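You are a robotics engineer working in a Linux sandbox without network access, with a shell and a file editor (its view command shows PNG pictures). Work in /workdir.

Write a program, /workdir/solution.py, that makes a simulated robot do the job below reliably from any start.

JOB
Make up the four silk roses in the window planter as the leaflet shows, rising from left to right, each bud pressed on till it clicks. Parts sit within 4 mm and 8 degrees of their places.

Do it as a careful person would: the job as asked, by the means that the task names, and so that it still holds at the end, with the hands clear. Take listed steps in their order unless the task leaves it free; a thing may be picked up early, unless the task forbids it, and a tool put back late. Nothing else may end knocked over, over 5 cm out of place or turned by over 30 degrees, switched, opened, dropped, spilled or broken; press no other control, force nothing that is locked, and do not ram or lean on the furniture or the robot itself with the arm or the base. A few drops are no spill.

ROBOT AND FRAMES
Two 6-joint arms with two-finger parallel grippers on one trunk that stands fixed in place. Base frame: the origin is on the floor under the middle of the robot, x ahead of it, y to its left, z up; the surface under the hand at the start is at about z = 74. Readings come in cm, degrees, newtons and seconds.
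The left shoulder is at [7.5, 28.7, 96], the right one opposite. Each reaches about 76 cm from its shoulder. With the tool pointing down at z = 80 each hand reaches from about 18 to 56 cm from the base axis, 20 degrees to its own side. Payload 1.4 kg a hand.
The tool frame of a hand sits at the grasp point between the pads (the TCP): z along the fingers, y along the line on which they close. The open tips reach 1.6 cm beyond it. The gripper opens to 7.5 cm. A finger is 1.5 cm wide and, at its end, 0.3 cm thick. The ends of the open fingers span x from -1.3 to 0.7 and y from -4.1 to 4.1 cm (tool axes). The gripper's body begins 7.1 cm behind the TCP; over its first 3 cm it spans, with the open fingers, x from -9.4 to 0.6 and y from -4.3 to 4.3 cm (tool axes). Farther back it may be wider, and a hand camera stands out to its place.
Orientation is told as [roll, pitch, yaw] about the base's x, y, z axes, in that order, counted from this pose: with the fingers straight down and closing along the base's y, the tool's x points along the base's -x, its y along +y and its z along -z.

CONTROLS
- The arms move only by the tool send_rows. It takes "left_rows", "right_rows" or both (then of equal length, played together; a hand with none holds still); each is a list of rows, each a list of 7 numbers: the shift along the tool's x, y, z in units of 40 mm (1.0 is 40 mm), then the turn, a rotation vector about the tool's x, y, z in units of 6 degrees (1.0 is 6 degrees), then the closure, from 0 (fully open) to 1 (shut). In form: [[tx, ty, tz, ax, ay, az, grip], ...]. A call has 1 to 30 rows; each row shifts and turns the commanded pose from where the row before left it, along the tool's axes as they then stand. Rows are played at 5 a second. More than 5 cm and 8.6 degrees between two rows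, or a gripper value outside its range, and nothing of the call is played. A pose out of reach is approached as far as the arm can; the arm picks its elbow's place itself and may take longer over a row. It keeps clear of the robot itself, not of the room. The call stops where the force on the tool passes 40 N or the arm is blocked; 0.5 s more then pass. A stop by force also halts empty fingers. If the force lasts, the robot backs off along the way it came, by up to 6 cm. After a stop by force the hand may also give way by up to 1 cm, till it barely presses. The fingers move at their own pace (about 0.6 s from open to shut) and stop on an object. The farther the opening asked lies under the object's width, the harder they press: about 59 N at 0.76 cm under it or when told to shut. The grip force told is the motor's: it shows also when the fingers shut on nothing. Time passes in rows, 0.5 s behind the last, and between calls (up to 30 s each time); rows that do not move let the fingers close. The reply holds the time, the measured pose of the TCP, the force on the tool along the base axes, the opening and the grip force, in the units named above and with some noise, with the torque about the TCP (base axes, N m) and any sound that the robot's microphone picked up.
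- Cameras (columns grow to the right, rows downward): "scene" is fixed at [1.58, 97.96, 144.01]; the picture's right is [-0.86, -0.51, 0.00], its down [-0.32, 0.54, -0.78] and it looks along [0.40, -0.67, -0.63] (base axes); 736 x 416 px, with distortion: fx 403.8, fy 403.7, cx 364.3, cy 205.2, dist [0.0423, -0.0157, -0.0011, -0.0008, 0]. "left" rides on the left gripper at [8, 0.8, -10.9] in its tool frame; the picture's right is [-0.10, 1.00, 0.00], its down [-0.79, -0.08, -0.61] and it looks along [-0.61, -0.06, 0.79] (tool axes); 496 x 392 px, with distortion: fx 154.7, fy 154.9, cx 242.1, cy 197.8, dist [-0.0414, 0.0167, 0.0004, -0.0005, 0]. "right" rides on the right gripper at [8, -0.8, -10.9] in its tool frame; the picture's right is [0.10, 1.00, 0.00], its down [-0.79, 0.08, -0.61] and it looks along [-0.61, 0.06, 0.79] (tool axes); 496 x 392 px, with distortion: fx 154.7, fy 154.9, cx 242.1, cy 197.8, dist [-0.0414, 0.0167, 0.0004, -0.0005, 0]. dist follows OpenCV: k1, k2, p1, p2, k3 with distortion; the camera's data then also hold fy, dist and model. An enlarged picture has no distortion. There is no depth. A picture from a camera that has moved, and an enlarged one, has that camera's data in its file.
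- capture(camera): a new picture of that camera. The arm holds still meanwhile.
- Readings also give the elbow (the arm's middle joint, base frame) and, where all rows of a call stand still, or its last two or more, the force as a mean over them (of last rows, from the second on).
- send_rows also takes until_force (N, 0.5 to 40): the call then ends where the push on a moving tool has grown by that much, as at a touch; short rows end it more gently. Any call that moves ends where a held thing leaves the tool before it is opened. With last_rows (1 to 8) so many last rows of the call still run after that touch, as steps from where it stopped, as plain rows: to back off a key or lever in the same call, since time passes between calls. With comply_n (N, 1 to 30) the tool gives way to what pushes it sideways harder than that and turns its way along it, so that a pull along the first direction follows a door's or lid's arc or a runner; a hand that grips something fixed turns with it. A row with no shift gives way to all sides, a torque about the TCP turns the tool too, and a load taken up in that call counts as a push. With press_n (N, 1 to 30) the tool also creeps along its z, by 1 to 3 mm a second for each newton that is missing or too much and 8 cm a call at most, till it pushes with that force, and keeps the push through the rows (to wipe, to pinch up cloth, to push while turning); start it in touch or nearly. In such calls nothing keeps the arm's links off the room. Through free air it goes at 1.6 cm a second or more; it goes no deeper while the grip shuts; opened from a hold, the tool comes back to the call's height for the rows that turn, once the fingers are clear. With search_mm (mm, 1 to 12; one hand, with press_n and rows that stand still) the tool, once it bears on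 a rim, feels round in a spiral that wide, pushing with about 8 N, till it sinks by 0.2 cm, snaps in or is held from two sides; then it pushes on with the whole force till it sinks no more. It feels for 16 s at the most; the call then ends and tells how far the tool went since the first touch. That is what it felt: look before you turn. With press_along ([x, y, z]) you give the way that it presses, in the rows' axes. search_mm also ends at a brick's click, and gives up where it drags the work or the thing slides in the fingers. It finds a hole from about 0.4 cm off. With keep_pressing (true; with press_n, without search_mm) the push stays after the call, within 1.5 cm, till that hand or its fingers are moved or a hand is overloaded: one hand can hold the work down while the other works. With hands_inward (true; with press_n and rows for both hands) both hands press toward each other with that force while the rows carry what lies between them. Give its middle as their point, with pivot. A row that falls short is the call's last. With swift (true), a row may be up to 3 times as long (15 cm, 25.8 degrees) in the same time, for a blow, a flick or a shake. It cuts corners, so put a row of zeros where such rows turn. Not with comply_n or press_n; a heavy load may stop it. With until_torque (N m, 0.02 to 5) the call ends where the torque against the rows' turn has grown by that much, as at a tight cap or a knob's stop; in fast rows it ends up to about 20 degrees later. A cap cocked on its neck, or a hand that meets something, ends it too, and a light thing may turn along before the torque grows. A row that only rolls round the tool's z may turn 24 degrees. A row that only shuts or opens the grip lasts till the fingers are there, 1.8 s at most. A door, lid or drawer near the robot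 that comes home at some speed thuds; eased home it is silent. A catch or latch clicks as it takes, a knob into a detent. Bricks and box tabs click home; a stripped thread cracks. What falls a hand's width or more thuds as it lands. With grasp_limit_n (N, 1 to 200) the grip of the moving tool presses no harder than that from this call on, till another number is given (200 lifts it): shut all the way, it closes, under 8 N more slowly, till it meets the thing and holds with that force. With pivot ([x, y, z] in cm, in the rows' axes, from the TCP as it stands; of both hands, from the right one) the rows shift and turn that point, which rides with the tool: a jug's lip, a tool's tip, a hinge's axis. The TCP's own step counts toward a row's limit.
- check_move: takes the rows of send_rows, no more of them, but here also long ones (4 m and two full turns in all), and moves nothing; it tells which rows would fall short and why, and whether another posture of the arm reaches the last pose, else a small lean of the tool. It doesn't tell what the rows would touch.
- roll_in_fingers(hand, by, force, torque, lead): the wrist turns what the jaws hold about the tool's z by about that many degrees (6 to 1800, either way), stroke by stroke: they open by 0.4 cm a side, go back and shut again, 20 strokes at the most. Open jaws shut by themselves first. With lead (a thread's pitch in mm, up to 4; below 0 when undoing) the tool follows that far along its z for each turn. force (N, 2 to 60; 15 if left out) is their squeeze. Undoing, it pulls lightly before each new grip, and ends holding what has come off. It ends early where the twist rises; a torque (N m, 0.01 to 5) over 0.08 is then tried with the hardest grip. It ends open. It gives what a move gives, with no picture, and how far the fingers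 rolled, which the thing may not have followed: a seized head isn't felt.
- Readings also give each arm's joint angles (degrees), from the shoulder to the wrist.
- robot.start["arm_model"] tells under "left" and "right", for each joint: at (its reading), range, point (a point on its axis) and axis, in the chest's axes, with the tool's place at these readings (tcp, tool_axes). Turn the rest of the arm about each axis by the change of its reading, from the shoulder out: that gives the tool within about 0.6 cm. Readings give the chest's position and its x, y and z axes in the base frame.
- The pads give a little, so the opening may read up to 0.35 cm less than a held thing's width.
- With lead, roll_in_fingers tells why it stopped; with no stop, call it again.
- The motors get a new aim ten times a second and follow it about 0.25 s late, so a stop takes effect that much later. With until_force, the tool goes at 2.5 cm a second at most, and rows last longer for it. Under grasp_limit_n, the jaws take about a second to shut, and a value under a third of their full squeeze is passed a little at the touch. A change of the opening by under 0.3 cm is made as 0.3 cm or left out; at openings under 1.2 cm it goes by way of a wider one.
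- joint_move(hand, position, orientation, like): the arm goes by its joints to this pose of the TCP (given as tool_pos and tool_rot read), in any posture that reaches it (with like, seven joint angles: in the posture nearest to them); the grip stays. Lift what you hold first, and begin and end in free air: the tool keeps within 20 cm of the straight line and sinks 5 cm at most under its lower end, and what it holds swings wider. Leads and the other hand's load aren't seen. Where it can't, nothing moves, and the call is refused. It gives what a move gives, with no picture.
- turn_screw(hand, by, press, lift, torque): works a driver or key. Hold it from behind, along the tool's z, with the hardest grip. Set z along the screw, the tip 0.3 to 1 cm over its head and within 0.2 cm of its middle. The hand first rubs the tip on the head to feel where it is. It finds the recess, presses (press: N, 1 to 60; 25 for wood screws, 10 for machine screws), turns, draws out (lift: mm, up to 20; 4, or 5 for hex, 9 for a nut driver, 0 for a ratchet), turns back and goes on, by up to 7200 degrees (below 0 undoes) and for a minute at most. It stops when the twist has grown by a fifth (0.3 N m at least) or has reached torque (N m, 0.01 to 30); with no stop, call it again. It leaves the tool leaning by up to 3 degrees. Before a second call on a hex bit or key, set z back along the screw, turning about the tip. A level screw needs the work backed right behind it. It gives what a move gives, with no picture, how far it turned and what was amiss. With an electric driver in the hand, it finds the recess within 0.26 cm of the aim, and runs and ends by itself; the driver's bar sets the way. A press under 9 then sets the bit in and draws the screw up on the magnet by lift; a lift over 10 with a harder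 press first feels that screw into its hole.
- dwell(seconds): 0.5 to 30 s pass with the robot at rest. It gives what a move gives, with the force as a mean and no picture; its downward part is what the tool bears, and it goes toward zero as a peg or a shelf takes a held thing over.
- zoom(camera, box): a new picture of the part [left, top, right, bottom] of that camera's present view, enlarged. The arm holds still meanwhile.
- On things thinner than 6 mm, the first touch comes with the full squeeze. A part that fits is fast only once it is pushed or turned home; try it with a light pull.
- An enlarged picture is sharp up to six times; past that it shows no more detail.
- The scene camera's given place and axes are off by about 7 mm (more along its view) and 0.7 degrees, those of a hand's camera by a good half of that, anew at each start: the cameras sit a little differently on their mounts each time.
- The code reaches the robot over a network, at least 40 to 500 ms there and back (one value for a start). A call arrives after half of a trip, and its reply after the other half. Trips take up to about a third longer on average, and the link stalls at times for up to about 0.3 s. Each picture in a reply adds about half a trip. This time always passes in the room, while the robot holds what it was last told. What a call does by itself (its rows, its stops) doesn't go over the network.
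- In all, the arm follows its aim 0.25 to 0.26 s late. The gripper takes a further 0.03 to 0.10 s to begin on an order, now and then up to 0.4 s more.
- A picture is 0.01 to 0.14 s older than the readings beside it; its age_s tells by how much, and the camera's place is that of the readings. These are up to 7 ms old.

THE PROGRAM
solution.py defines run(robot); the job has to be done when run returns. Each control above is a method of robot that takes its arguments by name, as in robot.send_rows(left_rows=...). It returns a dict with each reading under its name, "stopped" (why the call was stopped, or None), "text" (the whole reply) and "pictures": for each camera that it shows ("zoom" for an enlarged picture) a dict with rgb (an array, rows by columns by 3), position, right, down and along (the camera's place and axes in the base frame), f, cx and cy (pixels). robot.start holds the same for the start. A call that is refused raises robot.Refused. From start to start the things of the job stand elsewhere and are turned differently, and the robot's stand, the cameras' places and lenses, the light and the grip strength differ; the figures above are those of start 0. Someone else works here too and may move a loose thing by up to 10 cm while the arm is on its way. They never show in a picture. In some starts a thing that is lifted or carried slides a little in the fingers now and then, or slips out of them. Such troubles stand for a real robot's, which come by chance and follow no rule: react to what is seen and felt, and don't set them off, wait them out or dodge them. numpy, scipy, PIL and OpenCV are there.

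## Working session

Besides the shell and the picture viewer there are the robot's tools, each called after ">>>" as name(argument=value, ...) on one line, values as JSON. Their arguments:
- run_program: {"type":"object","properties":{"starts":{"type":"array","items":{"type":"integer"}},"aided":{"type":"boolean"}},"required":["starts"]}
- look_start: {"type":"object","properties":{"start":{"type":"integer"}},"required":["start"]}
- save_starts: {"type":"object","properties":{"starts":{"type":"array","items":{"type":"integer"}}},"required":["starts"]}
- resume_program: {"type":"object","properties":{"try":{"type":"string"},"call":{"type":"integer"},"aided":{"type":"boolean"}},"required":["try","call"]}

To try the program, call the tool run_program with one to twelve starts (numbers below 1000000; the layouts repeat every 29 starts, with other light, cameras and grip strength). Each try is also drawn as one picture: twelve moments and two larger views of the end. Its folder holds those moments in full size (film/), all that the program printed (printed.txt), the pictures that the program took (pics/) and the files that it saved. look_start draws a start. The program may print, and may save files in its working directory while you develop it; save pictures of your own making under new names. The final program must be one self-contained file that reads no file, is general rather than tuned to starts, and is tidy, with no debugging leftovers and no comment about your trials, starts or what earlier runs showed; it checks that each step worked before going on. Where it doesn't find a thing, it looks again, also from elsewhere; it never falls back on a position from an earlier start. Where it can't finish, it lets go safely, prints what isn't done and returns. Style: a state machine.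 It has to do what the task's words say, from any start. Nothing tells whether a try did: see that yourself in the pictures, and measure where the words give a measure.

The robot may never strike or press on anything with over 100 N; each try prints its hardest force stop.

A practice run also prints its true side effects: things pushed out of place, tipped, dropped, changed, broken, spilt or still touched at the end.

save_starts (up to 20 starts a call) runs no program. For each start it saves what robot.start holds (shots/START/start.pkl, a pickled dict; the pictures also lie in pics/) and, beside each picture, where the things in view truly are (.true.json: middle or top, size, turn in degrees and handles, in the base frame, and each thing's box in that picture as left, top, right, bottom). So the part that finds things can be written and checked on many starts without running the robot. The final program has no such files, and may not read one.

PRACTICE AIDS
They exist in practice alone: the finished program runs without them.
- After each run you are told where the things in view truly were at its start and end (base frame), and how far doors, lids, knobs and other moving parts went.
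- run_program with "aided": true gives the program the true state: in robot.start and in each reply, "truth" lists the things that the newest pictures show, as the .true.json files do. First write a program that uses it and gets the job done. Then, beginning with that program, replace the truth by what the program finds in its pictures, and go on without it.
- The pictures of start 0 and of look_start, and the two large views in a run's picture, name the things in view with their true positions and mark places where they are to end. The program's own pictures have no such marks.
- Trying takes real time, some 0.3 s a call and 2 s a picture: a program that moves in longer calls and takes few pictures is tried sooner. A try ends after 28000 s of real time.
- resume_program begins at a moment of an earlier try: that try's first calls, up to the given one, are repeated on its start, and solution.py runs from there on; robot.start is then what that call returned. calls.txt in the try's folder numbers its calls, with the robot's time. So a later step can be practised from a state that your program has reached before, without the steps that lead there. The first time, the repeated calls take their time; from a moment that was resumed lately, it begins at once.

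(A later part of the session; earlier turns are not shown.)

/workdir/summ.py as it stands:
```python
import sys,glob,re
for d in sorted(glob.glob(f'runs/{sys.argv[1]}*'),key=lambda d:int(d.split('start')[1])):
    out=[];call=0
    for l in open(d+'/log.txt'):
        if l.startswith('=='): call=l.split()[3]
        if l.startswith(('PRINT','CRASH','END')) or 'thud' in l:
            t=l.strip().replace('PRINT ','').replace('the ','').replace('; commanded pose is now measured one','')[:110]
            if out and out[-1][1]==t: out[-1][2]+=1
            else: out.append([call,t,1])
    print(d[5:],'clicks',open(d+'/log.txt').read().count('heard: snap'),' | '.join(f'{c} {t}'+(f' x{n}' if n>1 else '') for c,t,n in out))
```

>>> run_program(starts=[82,54,55,56,86,74,102,88,62,93,37,97])

```text
start 82: the program ran to its end; ended at 1671 s after 758 calls; force stops 0; side effects: none; picture: runs/024_start82/film.png
truly, at the start (base frame, cm): window planter middle [52.1, 24.6, 76.5], turned -94.0 degrees; short rose stem middle [60.5, 54.9, 81.4], turned -58.0 degrees; leaf sprig middle [41.2, 70.9, 75.0], turned 126.0 degrees; rose calyx middle [32.7, 20.2, 74.8], turned -152.0 degrees; yellow petal ring middle [67.9, -0.9, 75.2], turned -80.0 degrees; middle rose stem middle [55.8, 62.6, 82.4], turned -58.0 degrees; leaf sprig middle [62.0, 41.9, 76.0], turned -10.0 degrees; rose calyx middle [32.9, 60.5, 74.8], turned -49.0 degrees; pink petal ring middle [30.3, -0.8, 75.2], turned 161.0 degrees; tall rose stem middle [62.9, 51.1, 83.4], turned -58.0 degrees; leaf sprig middle [40.7, 50.4, 77.2], turned -5.0 degrees; rose calyx middle [41.7, 20.1, 74.8], turned 128.0 degrees; red petal ring middle [47.6, 1.9, 75.2], turned 0.0 degrees; tallest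 rose stem middle [58.2, 58.7, 84.4], turned -58.0 degrees; leaf sprig middle [30.5, 42.3, 76.0], turned 13.0 degrees; rose calyx middle [56.9, 3.6, 74.8], turned 41.0 degrees
truly, at the end (base frame, cm): window planter middle [52.1, 24.6, 76.5], turned -94.0 degrees; short rose stem middle [53.1, 36.6, 82.0], turned -55.0 degrees; leaf sprig middle [51.3, 12.6, 89.2], turned 135.0 degrees; rose calyx middle [53.1, 36.4, 86.0], turned -110.0 degrees; yellow petal ring middle [53.1, 36.6, 88.0], turned -72.0 degrees; middle rose stem middle [52.4, 28.6, 83.0], turned -72.0 degrees; leaf sprig middle [51.9, 20.6, 87.2], turned -45.0 degrees; rose calyx middle [52.6, 28.5, 88.0], turned -52.0 degrees; pink petal ring middle [52.5, 28.6, 90.0], turned -89.0 degrees; tall rose stem middle [51.8, 20.6, 84.0], turned -121.0 degrees; leaf sprig middle [53.1, 36.6, 83.2], turned -42.0 degrees; rose calyx middle [51.3, 12.8, 92.0], turned 102.0 degrees; red petal ring middle [51.8, 20.6, 92.0], turned 24.0 degrees; tallest rose stem middle [51.3, 12.6, 85.0], turned -109.0 degrees; leaf sprig middle [52.5, 28.6, 85.2], turned -45.0 degrees; rose calyx middle [52.0, 20.7, 90.0], turned 32.0 degrees

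start 54: the program ran to its end; ended at 2428 s after 924 calls; force stops 0; side effects: none; picture: runs/024_start54/film.png
truly, at the start (base frame, cm): window planter middle [52.5, 21.9, 76.5], turned -73.0 degrees; short rose stem middle [52.5, 50.0, 81.4], turned -82.0 degrees; leaf sprig middle [35.7, 55.8, 77.2], turned 151.0 degrees; rose calyx middle [36.9, 12.8, 74.8], turned -178.0 degrees; yellow petal ring middle [46.0, -17.8, 75.2], turned -102.0 degrees; middle rose stem middle [51.3, 58.9, 82.4], turned -82.0 degrees; leaf sprig middle [24.1, 38.2, 76.0], turned 29.0 degrees; rose calyx middle [37.1, 36.8, 74.8], turned 5.0 degrees; pink petal ring middle [48.2, -8.2, 75.2], turned -31.0 degrees; tall rose stem middle [53.1, 45.6, 83.4], turned -82.0 degrees; leaf sprig middle [44.4, 64.3, 76.0], turned -4.0 degrees; rose calyx middle [27.2, 48.2, 74.8], turned -64.0 degrees; red petal ring middle [48.7, 0.9, 75.2], turned 2.0 degrees; tallest rose stem middle [51.9, 54.5, 84.4], turned -82.0 degrees; leaf sprig middle [61.3, 54.3, 76.0], turned -12.0 degrees; rose calyx middle [37.3, 21.0, 74.8], turned 109.0 degrees
truly, at the end (base frame, cm): window planter middle [52.5, 21.9, 76.5], turned -73.0 degrees; short rose stem middle [48.9, 33.3, 82.0], turned -84.0 degrees; leaf sprig middle [51.3, 25.7, 85.2], turned 155.0 degrees; rose calyx middle [48.9, 33.1, 86.0], turned -127.0 degrees; yellow petal ring middle [48.9, 33.2, 88.0], turned -14.0 degrees; middle rose stem middle [51.3, 25.7, 83.0], turned -111.0 degrees; leaf sprig middle [56.0, 10.4, 89.2], turned -24.0 degrees; rose calyx middle [53.9, 18.1, 90.0], turned 6.0 degrees; pink petal ring middle [51.3, 25.7, 90.0], turned 1.0 degrees; tall rose stem middle [53.6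, 18.0, 84.0], turned -108.0 degrees; leaf sprig middle [49.0, 33.3, 83.2], turned -24.0 degrees; rose calyx middle [55.9, 10.4, 92.0], turned 174.0 degrees; red petal ring middle [53.7, 18.0, 92.0], turned 22.0 degrees; tallest rose stem middle [56.0, 10.4, 85.0], turned -132.0 degrees; leaf sprig middle [53.7, 18.1, 87.2], turned -23.0 degrees; rose calyx middle [51.3, 25.9, 88.0], turned 88.0 degrees

start 55: the program ran to its end; ended at 1670 s after 828 calls; force stops 0; side effects: none; picture: runs/024_start55/film.png
truly, at the start (base frame, cm): window planter middle [42.7, 19.3, 76.5], turned -90.0 degrees; short rose stem middle [45.8, 48.5, 81.4], turned -91.0 degrees; leaf sprig middle [21.1, 52.7, 76.0], turned 38.0 degrees; rose calyx middle [52.3, 40.0, 74.8], turned 79.0 degrees; yellow petal ring middle [46.7, -4.5, 75.2], turned 96.0 degrees; middle rose stem middle [46.0, 57.5, 82.4], turned -91.0 degrees; leaf sprig middle [45.3, 65.3, 76.0], turned 101.0 degrees; rose calyx middle [53.9, 4.7, 74.8], turned -47.0 degrees; pink petal ring middle [38.2, -22.3, 75.2], turned -121.0 degrees; tall rose stem middle [45.7, 44.0, 83.4], turned -91.0 degrees; leaf sprig middle [39.7, 50.0, 76.0], turned -1.0 degrees; rose calyx middle [41.6, -11.0, 74.8], turned -7.0 degrees; red petal ring middle [50.3, -25.3, 75.2], turned 174.0 degrees; tallest rose stem middle [45.9, 53.0, 84.4], turned -91.0 degrees; leaf sprig middle [54.8, 58.3, 76.0], turned -140.0 degrees; rose calyx middle [33.3, 28.0, 74.8], turned 170.0 degrees
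truly, at the end (base frame, cm): window planter middle [42.7, 19.3, 76.5], turned -90.0 degrees; short rose stem middle [42.7, 31.3, 82.0], turned -49.0 degrees; leaf sprig middle [43.1, 7.3, 89.2], turned -42.0 degrees; rose calyx middle [42.8, 23.4, 88.0], turned 84.0 degrees; yellow petal ring middle [42.8, 31.3, 88.0], turned 93.0 degrees; leaf sprig middle [42.8, 15.2, 87.2], turned -41.0 degrees; rose calyx middle [42.9, 31.3, 86.0], turned 1.0 degrees; pink petal ring middle [42.8, 23.3, 90.0], turned -97.0 degrees; tall rose stem middle [42.7, 15.3, 84.0], turned -180.0 degrees; leaf sprig middle [42.7, 31.3, 83.2], turned -38.0 degrees; rose calyx middle [42.9, 15.3, 90.0], turned 35.0 degrees; red petal ring middle [42.7, 15.3, 92.0], turned -174.0 degrees; tallest rose stem middle [43.0, 7.3, 85.0], turned -161.0 degrees; leaf sprig middle [42.8, 23.3, 85.2], turned 140.0 degrees; rose calyx middle [43.0, 7.2, 92.0], turned -156.0 degrees; purple petal ring middle [43.2, 7.3, 94.0], turned -9.0 degrees

start 56: the program ran to its end; ended at 1850 s after 871 calls; force stops 0; side effects: none; picture: runs/024_start56/film.png
truly, at the start (base frame, cm): window planter middle [46.8, 20.7, 76.5], turned -92.0 degrees; short rose stem middle [54.6, 46.8, 81.4], turned -89.0 degrees; leaf sprig middle [34.1, 42.7, 76.0], turned 111.0 degrees; rose calyx middle [33.1, 52.4, 74.8], turned 21.0 degrees; yellow petal ring middle [68.6, -16.3, 75.2], turned 164.0 degrees; middle rose stem middle [54.5, 55.8, 82.4], turned -89.0 degrees; leaf sprig middle [64.6, 59.6, 76.0], turned 22.0 degrees; rose calyx middle [31.1, -2.6, 74.8], turned 109.0 degrees; pink petal ring middle [48.9, -3.6, 75.2], turned -165.0 degrees; tall rose stem middle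 [54.6, 42.3, 83.4], turned -89.0 degrees; leaf sprig middle [48.0, 58.7, 75.3], turned 74.0 degrees; rose calyx middle [30.0, 17.9, 74.8], turned -85.0 degrees; red petal ring middle [42.5, -32.7, 75.2], turned -79.0 degrees; tallest rose stem middle [54.6, 51.3, 84.4], turned -89.0 degrees; leaf sprig middle [43.6, 67.8, 76.0], turned -102.0 degrees; rose calyx middle [36.7, 26.2, 76.0], turned 59.0 degrees
truly, at the end (base frame, cm): window planter middle [46.8, 20.7, 76.5], turned -92.0 degrees; short rose stem middle [47.1, 32.7, 82.0], turned -87.0 degrees; leaf sprig middle [46.9, 24.7, 85.2], turned 137.0 degrees; rose calyx middle [46.5, 8.5, 92.0], turned -85.0 degrees; yellow petal ring middle [47.2, 32.7, 88.0], turned -71.0 degrees; middle rose stem middle [46.9, 24.7, 83.0], turned -101.0 degrees; leaf sprig middle [46.7, 16.6, 87.2], turned -43.0 degrees; rose calyx middle [46.5, 16.7, 90.0], turned 141.0 degrees; pink petal ring middle [46.9, 24.7, 90.0], turned -143.0 degrees; tall rose stem middle [46.7, 16.7, 84.0], turned -124.0 degrees; leaf sprig middle [46.5, 8.7, 89.2], turned -40.0 degrees; rose calyx middle [47.0, 24.5, 88.0], turned -65.0 degrees; red petal ring middle [46.7, 16.7, 92.0], turned -99.0 degrees; tallest rose stem middle [46.5, 8.7, 85.0], turned -142.0 degrees; leaf sprig middle [47.2, 32.6, 83.2], turned 138.0 degrees; rose calyx middle [47.4, 32.7, 86.0], turned 10.0 degrees

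start 86: the program ran to its end; ended at 2566 s after 998 calls; force stops 0; side effects: none; picture: runs/024_start86/film.png
truly, at the start (base frame, cm): window planter middle [41.4, 28.9, 76.5], turned -90.0 degrees; short rose stem middle [44.6, 58.7, 81.4], turned -86.0 degrees; leaf sprig middle [34.3, 49.0, 77.2], turned 70.0 degrees; rose calyx middle [51.1, 47.1, 74.8], turned -70.0 degrees; yellow petal ring middle [44.3, 4.9, 75.2], turned 87.0 degrees; middle rose stem middle [44.0, 67.7, 82.4], turned -86.0 degrees; leaf sprig middle [30.0, 78.4, 76.0], turned -41.0 degrees; rose calyx middle [32.5, 28.3, 74.8], turned -29.0 degrees; pink petal ring middle [30.7, -19.8, 75.2], turned 144.0 degrees; tall rose stem middle [45.0, 54.2, 83.4], turned -86.0 degrees; leaf sprig middle [24.6, 59.7, 76.0], turned 128.0 degrees; rose calyx middle [20.9, 23.7, 74.8], turned 35.0 degrees; red petal ring middle [51.3, 13.9, 75.2], turned -149.0 degrees; tallest rose stem middle [44.3, 63.2, 84.4], turned -86.0 degrees; leaf sprig middle [50.5, 34.1, 76.0], turned 177.0 degrees; rose calyx middle [18.4, 12.8, 74.8], turned -177.0 degrees
truly, at the end (base frame, cm): window planter middle [41.4, 28.9, 76.5], turned -90.0 degrees; short rose stem middle [41.5, 40.9, 82.0], turned -127.0 degrees; leaf sprig middle [41.5, 40.9, 83.2], turned -40.0 degrees; rose calyx middle [41.7, 40.8, 86.0], turned -41.0 degrees; yellow petal ring middle [41.5, 40.9, 88.0], turned 129.0 degrees; middle rose stem middle [41.4, 32.9, 83.0], turned -140.0 degrees; leaf sprig middle [41.3, 16.8, 89.2], turned -39.0 degrees; rose calyx middle [41.5, 32.7, 88.0], turned -49.0 degrees; pink petal ring middle [41.5, 32.8, 90.0], turned -169.0 degrees; tall rose stem middle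 [41.3, 24.9, 84.0], turned -155.0 degrees; leaf sprig middle [41.4, 24.8, 87.2], turned 138.0 degrees; rose calyx middle [41.3, 24.7, 90.0], turned -98.0 degrees; red petal ring middle [41.4, 24.8, 92.0], turned 165.0 degrees; tallest rose stem middle [41.3, 16.8, 85.0], turned -139.0 degrees; leaf sprig middle [41.5, 32.9, 85.2], turned 139.0 degrees; rose calyx middle [41.4, 16.7, 92.0], turned -70.0 degrees

start 74: the program ran to its end; ended at 1493 s after 717 calls; force stops 0; side effects: none; picture: runs/024_start74/film.png
truly, at the start (base frame, cm): window planter middle [41.1, 20.2, 76.5], turned -92.0 degrees; short rose stem middle [52.5, 44.7, 81.4], turned -89.0 degrees; leaf sprig middle [36.8, 69.1, 76.0], turned 131.0 degrees; rose calyx middle [25.8, 52.9, 74.8], turned 170.0 degrees; yellow petal ring middle [51.8, -7.6, 75.2], turned 70.0 degrees; middle rose stem middle [52.3, 53.7, 82.4], turned -89.0 degrees; leaf sprig middle [54.0, 66.7, 76.0], turned 2.0 degrees; rose calyx middle [57.4, 26.3, 74.8], turned -86.0 degrees; pink petal ring middle [54.8, 3.3, 75.2], turned -161.0 degrees; tall rose stem middle [52.6, 40.2, 83.4], turned -89.0 degrees; leaf sprig middle [60.4, 51.9, 76.0], turned 170.0 degrees; rose calyx middle [25.8, 24.2, 74.8], turned 12.0 degrees; red petal ring middle [23.9, -0.8, 75.2], turned 91.0 degrees; tallest rose stem middle [52.4, 49.2, 84.4], turned -89.0 degrees; leaf sprig middle [35.8, 51.0, 77.2], turned -82.0 degrees; rose calyx middle [59.5, 14.5, 74.8], turned 144.0 degrees
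truly, at the end (base frame, cm): window planter middle [41.1, 20.2, 76.5], turned -92.0 degrees; short rose stem middle [41.6, 32.2, 82.0], turned -145.0 degrees; leaf sprig middle [41.6, 32.2, 83.2], turned 137.0 degrees; rose calyx middle [41.4, 24.3, 88.0], turned 47.0 degrees; yellow petal ring middle [41.6, 32.1, 88.0], turned 149.0 degrees; middle rose stem middle [41.3, 24.2, 83.0], turned -74.0 degrees; leaf sprig middle [40.7, 8.2, 89.2], turned -41.0 degrees; rose calyx middle [40.5, 8.1, 92.0], turned -159.0 degrees; pink petal ring middle [41.3, 24.1, 90.0], turned -76.0 degrees; tall rose stem middle [41.0, 16.2, 84.0], turned -146.0 degrees; leaf sprig middle [41.0, 16.1, 87.2], turned 138.0 degrees; rose calyx middle [41.7, 32.0, 86.0], turned -60.0 degrees; red petal ring middle [41.0, 16.1, 92.0], turned 165.0 degrees; tallest rose stem middle [40.7, 8.2, 85.0], turned -142.0 degrees; leaf sprig middle [41.3, 24.1, 85.2], turned 137.0 degrees; rose calyx middle [40.8, 16.2, 90.0], turned 142.0 degrees

start 102: the program ran to its end; ended at 1510 s after 721 calls; force stops 0; side effects: none; picture: runs/024_start102/film.png
truly, at the start (base frame, cm): window planter middle [46.8, 19.5, 76.5], turned -95.0 degrees; short rose stem middle [53.6, 46.4, 81.4], turned -74.0 degrees; leaf sprig middle [50.8, 64.5, 76.0], turned 121.0 degrees; rose calyx middle [35.2, 35.9, 74.8], turned -2.0 degrees; yellow petal ring middle [57.8, 15.7, 75.2], turned 76.0 degrees; middle rose stem middle [51.0, 55.0, 82.4], turned -74.0 degrees; leaf sprig middle [38.3, 67.2, 75.0], turned 122.0 degrees; rose calyx middle [37.4, 25.0, 74.8], turned -123.0 degrees; pink petal ring middle [50.5, -31.4, 75.2], turned -142.0 degrees; tall rose stem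 middle [54.8, 42.1, 83.4], turned -74.0 degrees; leaf sprig middle [29.9, 51.8, 76.0], turned 149.0 degrees; rose calyx middle [27.0, 29.0, 74.8], turned 80.0 degrees; red petal ring middle [49.3, -18.0, 75.2], turned 159.0 degrees; tallest rose stem middle [52.3, 50.7, 84.4], turned -74.0 degrees; leaf sprig middle [31.6, 61.9, 76.0], turned -7.0 degrees; rose calyx middle [25.7, 34.9, 74.8], turned -28.0 degrees
truly, at the end (base frame, cm): window planter middle [46.8, 19.5, 76.5], turned -95.0 degrees; short rose stem middle [47.8, 31.5, 82.0], turned -141.0 degrees; leaf sprig middle [46.5, 15.5, 87.2], turned 135.0 degrees; rose calyx middle [46.4, 15.4, 90.0], turned -115.0 degrees; yellow petal ring middle [47.8, 31.5, 88.0], turned -167.0 degrees; middle rose stem middle [47.1, 23.5, 83.0], turned -135.0 degrees; leaf sprig middle [45.8, 7.5, 89.2], turned 135.0 degrees; rose calyx middle [47.8, 31.3, 86.0], turned -91.0 degrees; pink petal ring middle [47.1, 23.5, 90.0], turned -108.0 degrees; tall rose stem middle [46.4, 15.5, 84.0], turned -96.0 degrees; leaf sprig middle [47.1, 23.4, 85.2], turned 134.0 degrees; rose calyx middle [45.9, 7.4, 92.0], turned -53.0 degrees; red petal ring middle [46.4, 15.5, 92.0], turned -132.0 degrees; tallest rose stem middle [45.8, 7.5, 85.0], turned -136.0 degrees; leaf sprig middle [47.8, 31.4, 83.2], turned -43.0 degrees; rose calyx middle [47.0, 23.3, 88.0], turned -137.0 degrees

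start 88: the program ran to its end; ended at 1739 s after 805 calls; force stops 0; side effects: none; picture: runs/024_start88/film.png
truly, at the start (base frame, cm): window planter middle [46.0, 23.8, 76.5], turned -94.0 degrees; short rose stem middle [56.1, 50.5, 81.4], turned -86.0 degrees; leaf sprig middle [24.9, 53.3, 76.0], turned 43.0 degrees; rose calyx middle [25.2, 5.1, 74.8], turned -77.0 degrees; yellow petal ring middle [58.1, -3.9, 75.2], turned 25.0 degrees; middle rose stem middle [55.4, 59.4, 82.4], turned -86.0 degrees; leaf sprig middle [51.2, 48.2, 75.0], turned 8.0 degrees; rose calyx middle [36.9, 13.2, 74.8], turned -92.0 degrees; pink petal ring middle [48.4, -19.0, 75.2], turned -126.0 degrees; tall rose stem middle [56.5, 46.0, 83.4], turned -86.0 degrees; leaf sprig middle [36.5, 71.1, 76.0], turned -90.0 degrees; rose calyx middle [46.3, 2.7, 74.8], turned -68.0 degrees; red petal ring middle [61.5, 17.3, 75.2], turned 165.0 degrees; tallest rose stem middle [55.8, 54.9, 84.4], turned -86.0 degrees; leaf sprig middle [55.7, 34.5, 76.0], turned 178.0 degrees; rose calyx middle [34.6, 46.4, 74.8], turned -49.0 degrees
truly, at the end (base frame, cm): window planter middle [46.0, 23.8, 76.5], turned -94.0 degrees; short rose stem middle [47.0, 35.7, 82.0], turned -120.0 degrees; leaf sprig middle [45.7, 19.7, 87.2], turned -44.0 degrees; rose calyx middle [47.2, 35.7, 86.0], turned 18.0 degrees; yellow petal ring middle [47.0, 35.7, 88.0], turned 90.0 degrees; middle rose stem middle [46.3, 27.7, 83.0], turned -83.0 degrees; leaf sprig middle [45.2, 11.8, 89.2], turned 134.0 degrees; rose calyx middle [45.8, 19.6, 90.0], turned -63.0 degrees; pink petal ring middle [46.4, 27.7, 90.0], turned -41.0 degrees; tall rose stem middle [45.7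, 19.7, 84.0], turned -110.0 degrees; leaf sprig middle [47.0, 35.7, 83.2], turned 134.0 degrees; rose calyx middle [46.4, 27.5, 88.0], turned -87.0 degrees; red petal ring middle [45.7, 19.8, 92.0], turned -152.0 degrees; tallest rose stem middle [45.1, 11.8, 85.0], turned -134.0 degrees; leaf sprig middle [46.4, 27.7, 85.2], turned 137.0 degrees; rose calyx middle [45.2, 11.6, 92.0], turned -70.0 degrees

start 62: the program ran to its end; ended at 1784 s after 836 calls; force stops 0; side effects: none; picture: runs/024_start62/film.png
truly, at the start (base frame, cm): window planter middle [52.6, 20.3, 76.5], turned 89.0 degrees; short rose stem middle [46.1, 53.0, 81.4], turned -92.0 degrees; leaf sprig middle [25.9, 57.6, 76.0], turned 147.0 degrees; rose calyx middle [23.9, 3.7, 74.8], turned 118.0 degrees; yellow petal ring middle [59.1, -7.6, 75.2], turned 43.0 degrees; middle rose stem middle [46.4, 62.0, 82.4], turned -92.0 degrees; leaf sprig middle [59.3, 58.8, 76.0], turned 178.0 degrees; rose calyx middle [23.3, 45.8, 74.8], turned 165.0 degrees; pink petal ring middle [42.6, -21.8, 75.2], turned -29.0 degrees; tall rose stem middle [45.9, 48.5, 83.4], turned -92.0 degrees; leaf sprig middle [43.6, 23.8, 76.0], turned -23.0 degrees; rose calyx middle [24.2, 19.2, 74.8], turned 155.0 degrees; red petal ring middle [55.2, -22.1, 75.2], turned -57.0 degrees; tallest rose stem middle [46.3, 57.5, 84.4], turned -92.0 degrees; leaf sprig middle [39.0, 67.3, 76.0], turned -11.0 degrees; rose calyx middle [35.6, 24.2, 76.0], turned 101.0 degrees
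truly, at the end (base frame, cm): window planter middle [52.6, 20.3, 76.5], turned 89.0 degrees; leaf sprig middle [52.6, 16.3, 87.2], turned 139.0 degrees; rose calyx middle [52.5, 8.4, 92.0], turned 16.0 degrees; yellow petal ring middle [52.9, 32.3, 88.0], turned 89.0 degrees; middle rose stem middle [52.7, 24.3, 83.0], turned -122.0 degrees; leaf sprig middle [52.4, 8.3, 89.2], turned 136.0 degrees; rose calyx middle [52.4, 16.3, 90.0], turned 179.0 degrees; pink petal ring middle [52.7, 24.3, 90.0], turned 3.0 degrees; tall rose stem middle [52.5, 16.3, 84.0], turned -149.0 degrees; leaf sprig middle [52.7, 24.3, 85.2], turned -41.0 degrees; rose calyx middle [52.6, 24.2, 88.0], turned -133.0 degrees; red petal ring middle [52.6, 16.3, 92.0], turned 16.0 degrees; tallest rose stem middle [52.4, 8.3, 85.0], turned -165.0 degrees; leaf sprig middle [52.9, 32.2, 83.2], turned -41.0 degrees; rose calyx middle [52.7, 32.3, 86.0], turned 168.0 degrees; purple petal ring middle [52.4, 8.4, 94.0], turned -98.0 degrees

start 93: the program ran to its end; ended at 1759 s after 791 calls; force stops 0; side effects: none; picture: runs/024_start93/film.png
truly, at the start (base frame, cm): window planter middle [45.9, 25.4, 76.5], turned -98.0 degrees; short rose stem middle [47.3, 52.2, 81.4], turned -82.0 degrees; leaf sprig middle [27.0, 52.8, 76.0], turned -10.0 degrees; rose calyx middle [27.0, 44.0, 74.8], turned 2.0 degrees; yellow petal ring middle [58.0, -20.3, 75.2], turned -118.0 degrees; middle rose stem middle [46.1, 61.1, 82.4], turned -82.0 degrees; leaf sprig middle [44.8, 69.5, 76.0], turned -98.0 degrees; rose calyx middle [23.4, 13.7, 74.8], turned -23.0 degrees; pink petal ring middle [47.8, -11.9, 75.2], turned 116.0 degrees; tall rose stem middle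 [48.0, 47.7, 83.4], turned -82.0 degrees; leaf sprig middle [59.6, 53.2, 76.0], turned 68.0 degrees; rose calyx middle [59.1, 33.8, 74.8], turned 8.0 degrees; red petal ring middle [48.7, -21.2, 75.2], turned -69.0 degrees; tallest rose stem middle [46.7, 56.6, 84.4], turned -82.0 degrees; leaf sprig middle [29.0, 68.3, 76.0], turned -93.0 degrees; rose calyx middle [55.6, 21.9, 74.8], turned -5.0 degrees
truly, at the end (base frame, cm): window planter middle [45.9, 25.4, 76.5], turned -98.0 degrees; short rose stem middle [47.6, 37.3, 82.0], turned -85.0 degrees; leaf sprig middle [46.5, 29.4, 85.2], turned -48.0 degrees; rose calyx middle [46.5, 29.2, 88.0], turned -91.0 degrees; yellow petal ring middle [47.6, 37.2, 88.0], turned -43.0 degrees; middle rose stem middle [46.5, 29.4, 83.0], turned -123.0 degrees; leaf sprig middle [45.4, 21.4, 87.2], turned 131.0 degrees; rose calyx middle [44.2, 13.4, 92.0], turned -111.0 degrees; pink petal ring middle [46.5, 29.4, 90.0], turned 161.0 degrees; tall rose stem middle [45.3, 21.4, 84.0], turned -123.0 degrees; leaf sprig middle [44.2, 13.5, 89.2], turned -47.0 degrees; rose calyx middle [47.7, 37.1, 86.0], turned -70.0 degrees; red petal ring middle [45.4, 21.4, 92.0], turned -49.0 degrees; tallest rose stem middle [44.2, 13.5, 85.0], turned -143.0 degrees; leaf sprig middle [47.6, 37.3, 83.2], turned 132.0 degrees; rose calyx middle [45.4, 21.6, 90.0], turned 74.0 degrees

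start 37: the program ran to its end; ended at 2162 s after 944 calls; force stops 0; side effects: none; picture: runs/024_start37/film.png
truly, at the start (base frame, cm): window planter middle [41.0, 25.0, 76.5], turned -90.0 degrees; short rose stem middle [48.3, 53.6, 81.4], turned -98.0 degrees; leaf sprig middle [50.5, 71.5, 76.0], turned -13.0 degrees; rose calyx middle [23.1, 49.0, 74.8], turned -78.0 degrees; yellow petal ring middle [58.3, 3.2, 75.2], turned 52.0 degrees; middle rose stem middle [49.6, 62.5, 82.4], turned -98.0 degrees; leaf sprig middle [38.8, 60.2, 76.0], turned -5.0 degrees; rose calyx middle [20.9, 37.9, 76.0], turned -73.0 degrees; pink petal ring middle [43.1, 0.9, 75.2], turned -110.0 degrees; tall rose stem middle [47.7, 49.1, 83.4], turned -98.0 degrees; leaf sprig middle [33.6, 39.3, 76.0], turned -2.0 degrees; rose calyx middle [33.7, 16.9, 74.8], turned 82.0 degrees; red petal ring middle [32.1, -26.9, 75.2], turned -132.0 degrees; tallest rose stem middle [49.0, 58.0, 84.4], turned -98.0 degrees; leaf sprig middle [56.4, 52.1, 76.0], turned 9.0 degrees; rose calyx middle [49.9, 28.3, 74.8], turned -135.0 degrees
truly, at the end (base frame, cm): window planter middle [41.0, 25.0, 76.5], turned -90.0 degrees; leaf sprig middle [41.0, 21.0, 87.2], turned -40.0 degrees; rose calyx middle [41.1, 20.8, 90.0], turned -72.0 degrees; yellow petal ring middle [41.0, 37.0, 88.0], turned 32.0 degrees; middle rose stem middle [41.0, 29.0, 83.0], turned -67.0 degrees; leaf sprig middle [41.0, 37.0, 83.2], turned -40.0 degrees; rose calyx middle [41.2, 13.0, 92.0], turned 24.0 degrees; pink petal ring middle [41.1, 29.0, 90.0], turned -143.0 degrees; tall rose stem middle [41.0, 21.0, 84.0], turned -176.0 degrees; leaf sprig middle [41.1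, 13.0, 89.2], turned -37.0 degrees; rose calyx middle [41.1, 29.2, 88.0], turned 96.0 degrees; red petal ring middle [41.0, 21.0, 92.0], turned -40.0 degrees; tallest rose stem middle [41.0, 13.0, 85.0], turned -140.0 degrees; leaf sprig middle [41.1, 29.0, 85.2], turned -41.0 degrees; purple petal ring middle [41.1, 13.0, 94.0], turned 13.0 degrees; yellow rose bud middle [41.0, 37.0, 89.2], turned -106.0 degrees

start 97: the program ran to its end; ended at 2150 s after 900 calls; force stops 0; side effects: none; picture: runs/024_start97/film.png
truly, at the start (base frame, cm): window planter middle [54.4, 11.2, 76.5], turned -81.0 degrees; short rose stem middle [52.7, 36.8, 81.4], turned -75.0 degrees; leaf sprig middle [34.8, 29.0, 76.0], turned 108.0 degrees; rose calyx middle [31.3, 18.7, 74.8], turned -42.0 degrees; yellow petal ring middle [58.5, -11.4, 75.2], turned -33.0 degrees; middle rose stem middle [50.3, 45.5, 82.4], turned -75.0 degrees; leaf sprig middle [64.4, 43.4, 76.0], turned 119.0 degrees; rose calyx middle [34.9, 34.8, 74.8], turned -176.0 degrees; pink petal ring middle [30.6, -12.3, 75.2], turned 64.0 degrees; tall rose stem middle [53.8, 32.5, 83.4], turned -75.0 degrees; leaf sprig middle [39.4, 40.5, 77.2], turned 2.0 degrees; rose calyx middle [33.3, -22.2, 74.8], turned -101.0 degrees; red petal ring middle [52.2, -20.3, 75.2], turned -82.0 degrees; tallest rose stem middle [51.5, 41.1, 84.4], turned -75.0 degrees; leaf sprig middle [51.0, 57.4, 76.0], turned -44.0 degrees; rose calyx middle [43.4, 22.4, 74.8], turned -54.0 degrees
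truly, at the end (base frame, cm): window planter middle [54.4, 11.2, 76.5], turned -81.0 degrees; short rose stem middle [52.7, 23.0, 82.0], turned -122.0 degrees; leaf sprig middle [53.9, 15.1, 85.2], turned 147.0 degrees; rose calyx middle [42.0, 15.1, 78.1], turned -123.0 degrees; yellow petal ring middle [52.7, 23.0, 88.0], turned -36.0 degrees; middle rose stem middle [53.8, 15.1, 83.0], turned -124.0 degrees; leaf sprig middle [56.2, -0.7, 89.2], turned 148.0 degrees; rose calyx middle [53.7, 15.0, 88.0], turned -147.0 degrees; pink petal ring middle [53.9, 15.1, 90.0], turned 116.0 degrees; tall rose stem middle [47.1, 12.0, 78.9], turned -85.0 degrees; leaf sprig middle [44.4, 13.7, 78.4], turned -105.0 degrees; rose calyx middle [56.3, -0.9, 92.0], turned -72.0 degrees; red petal ring middle [40.4, 16.3, 78.0], turned 54.0 degrees; tallest rose stem middle [56.2, -0.7, 85.0], turned -145.0 degrees; leaf sprig middle [52.7, 23.1, 83.2], turned -32.0 degrees; rose calyx middle [52.7, 22.9, 86.0], turned -99.0 degrees
```

```bash
cd /workdir; python summ.py 024
```

```text
024_start37 clicks 4 425 pick: fingers have missed calyx | 463 aim: left arm was stopped: out of reach | 486 SOUND heard: thud | 486 carry: left arm was stopped: stopped in row 6 (left hand): held thing left tool | 495 check: calyx doesn't show on its seat x2 | 817 pick: red bud is no longer where it was | 942 All four roses are made up. | 942 END done 20 t 2161.60 cpu 236.87
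024_start54 clicks 4 338 pick: calyx is no longer where it was | 780 thread: violet bud is caught 1.1 cm above its seat x3 | 922 All four roses are made up. | 922 END done 20 t 2427.80 cpu 298.69
024_start55 clicks 3 602 press: left arm was stopped: out of reach | 603 recover: left arm was stopped: out of reach x19 | 826 Not fitted: yellow bud. | 826 END done 19 t 1669.60 cpu 174.96
024_start56 clicks 4 340 set_down: leaf sprig has not stayed as it was set down | 754 thread: pink bud is caught 1.1 cm above its seat x2 | 869 All four roses are made up. | 869 END done 20 t 1850.10 cpu 172.37
024_start62 clicks 4 226 check: leaf sprig doesn't show on its seat | 283 thread: leaf sprig is caught 7.4 cm above its seat | 493 thread: calyx is caught 3.4 cm above its seat | 784 thread: violet bud is caught 1.1 cm above its seat x2 | 834 All four roses are made up. | 834 END done 20 t 1783.60 cpu 143.50
024_start74 clicks 4 715 All four roses are made up. | 715 END done 20 t 1493.10 cpu 142.27
024_start82 clicks 4 236 check: leaf sprig doesn't show on its seat | 430 pick: calyx is no longer where it was | 503 check: calyx doesn't show on its seat | 756 All four roses are made up. | 756 END done 20 t 1670.90 cpu 136.07
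024_start86 clicks 4 404 aim: place for calyx doesn't show | 413 set_down: calyx has not stayed as it was set down | 484 aim: place for calyx doesn't show | 660 pick: pink bud is no longer where it was | 677 pick: hand doesn't get down to pink bud | 698 choose: no hand can take pink bud x2 | 782 thread: violet bud is caught 1.1 cm above its seat | 809 choose: no hand can take pink bud x2 | 877 set_down: pink bud has not stayed as it was set down | 996 All four roses are made up. | 996 END done 20 t 2566.00 cpu 330.82
024_start88 clicks 4 746 thread: red bud is caught 1.1 cm above its seat | 803 All four roses are made up. | 803 END done 20 t 1739.10 cpu 243.68
024_start93 clicks 4 411 aim: calyx doesn't show in hand | 789 All four roses are made up. | 789 END done 20 t 1759.00 cpu 152.07
024_start97 clicks 4 282 thread: leaf sprig is caught 7.3 cm above its seat | 428 pick: calyx is no longer where it was | 477 thread: calyx is caught 2.2 cm above its seat | 491 aim: place for calyx doesn't show | 507 thread: calyx is caught 2.4 cm above its seat | 518 set_down: calyx has not stayed as it was set down | 898 All four roses are made up. | 898 END done 20 t 2149.90 cpu 312.85
024_start102 clicks 4 719 All four roses are made up. | 719 END done 20 t 1510.00 cpu 154.78
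```

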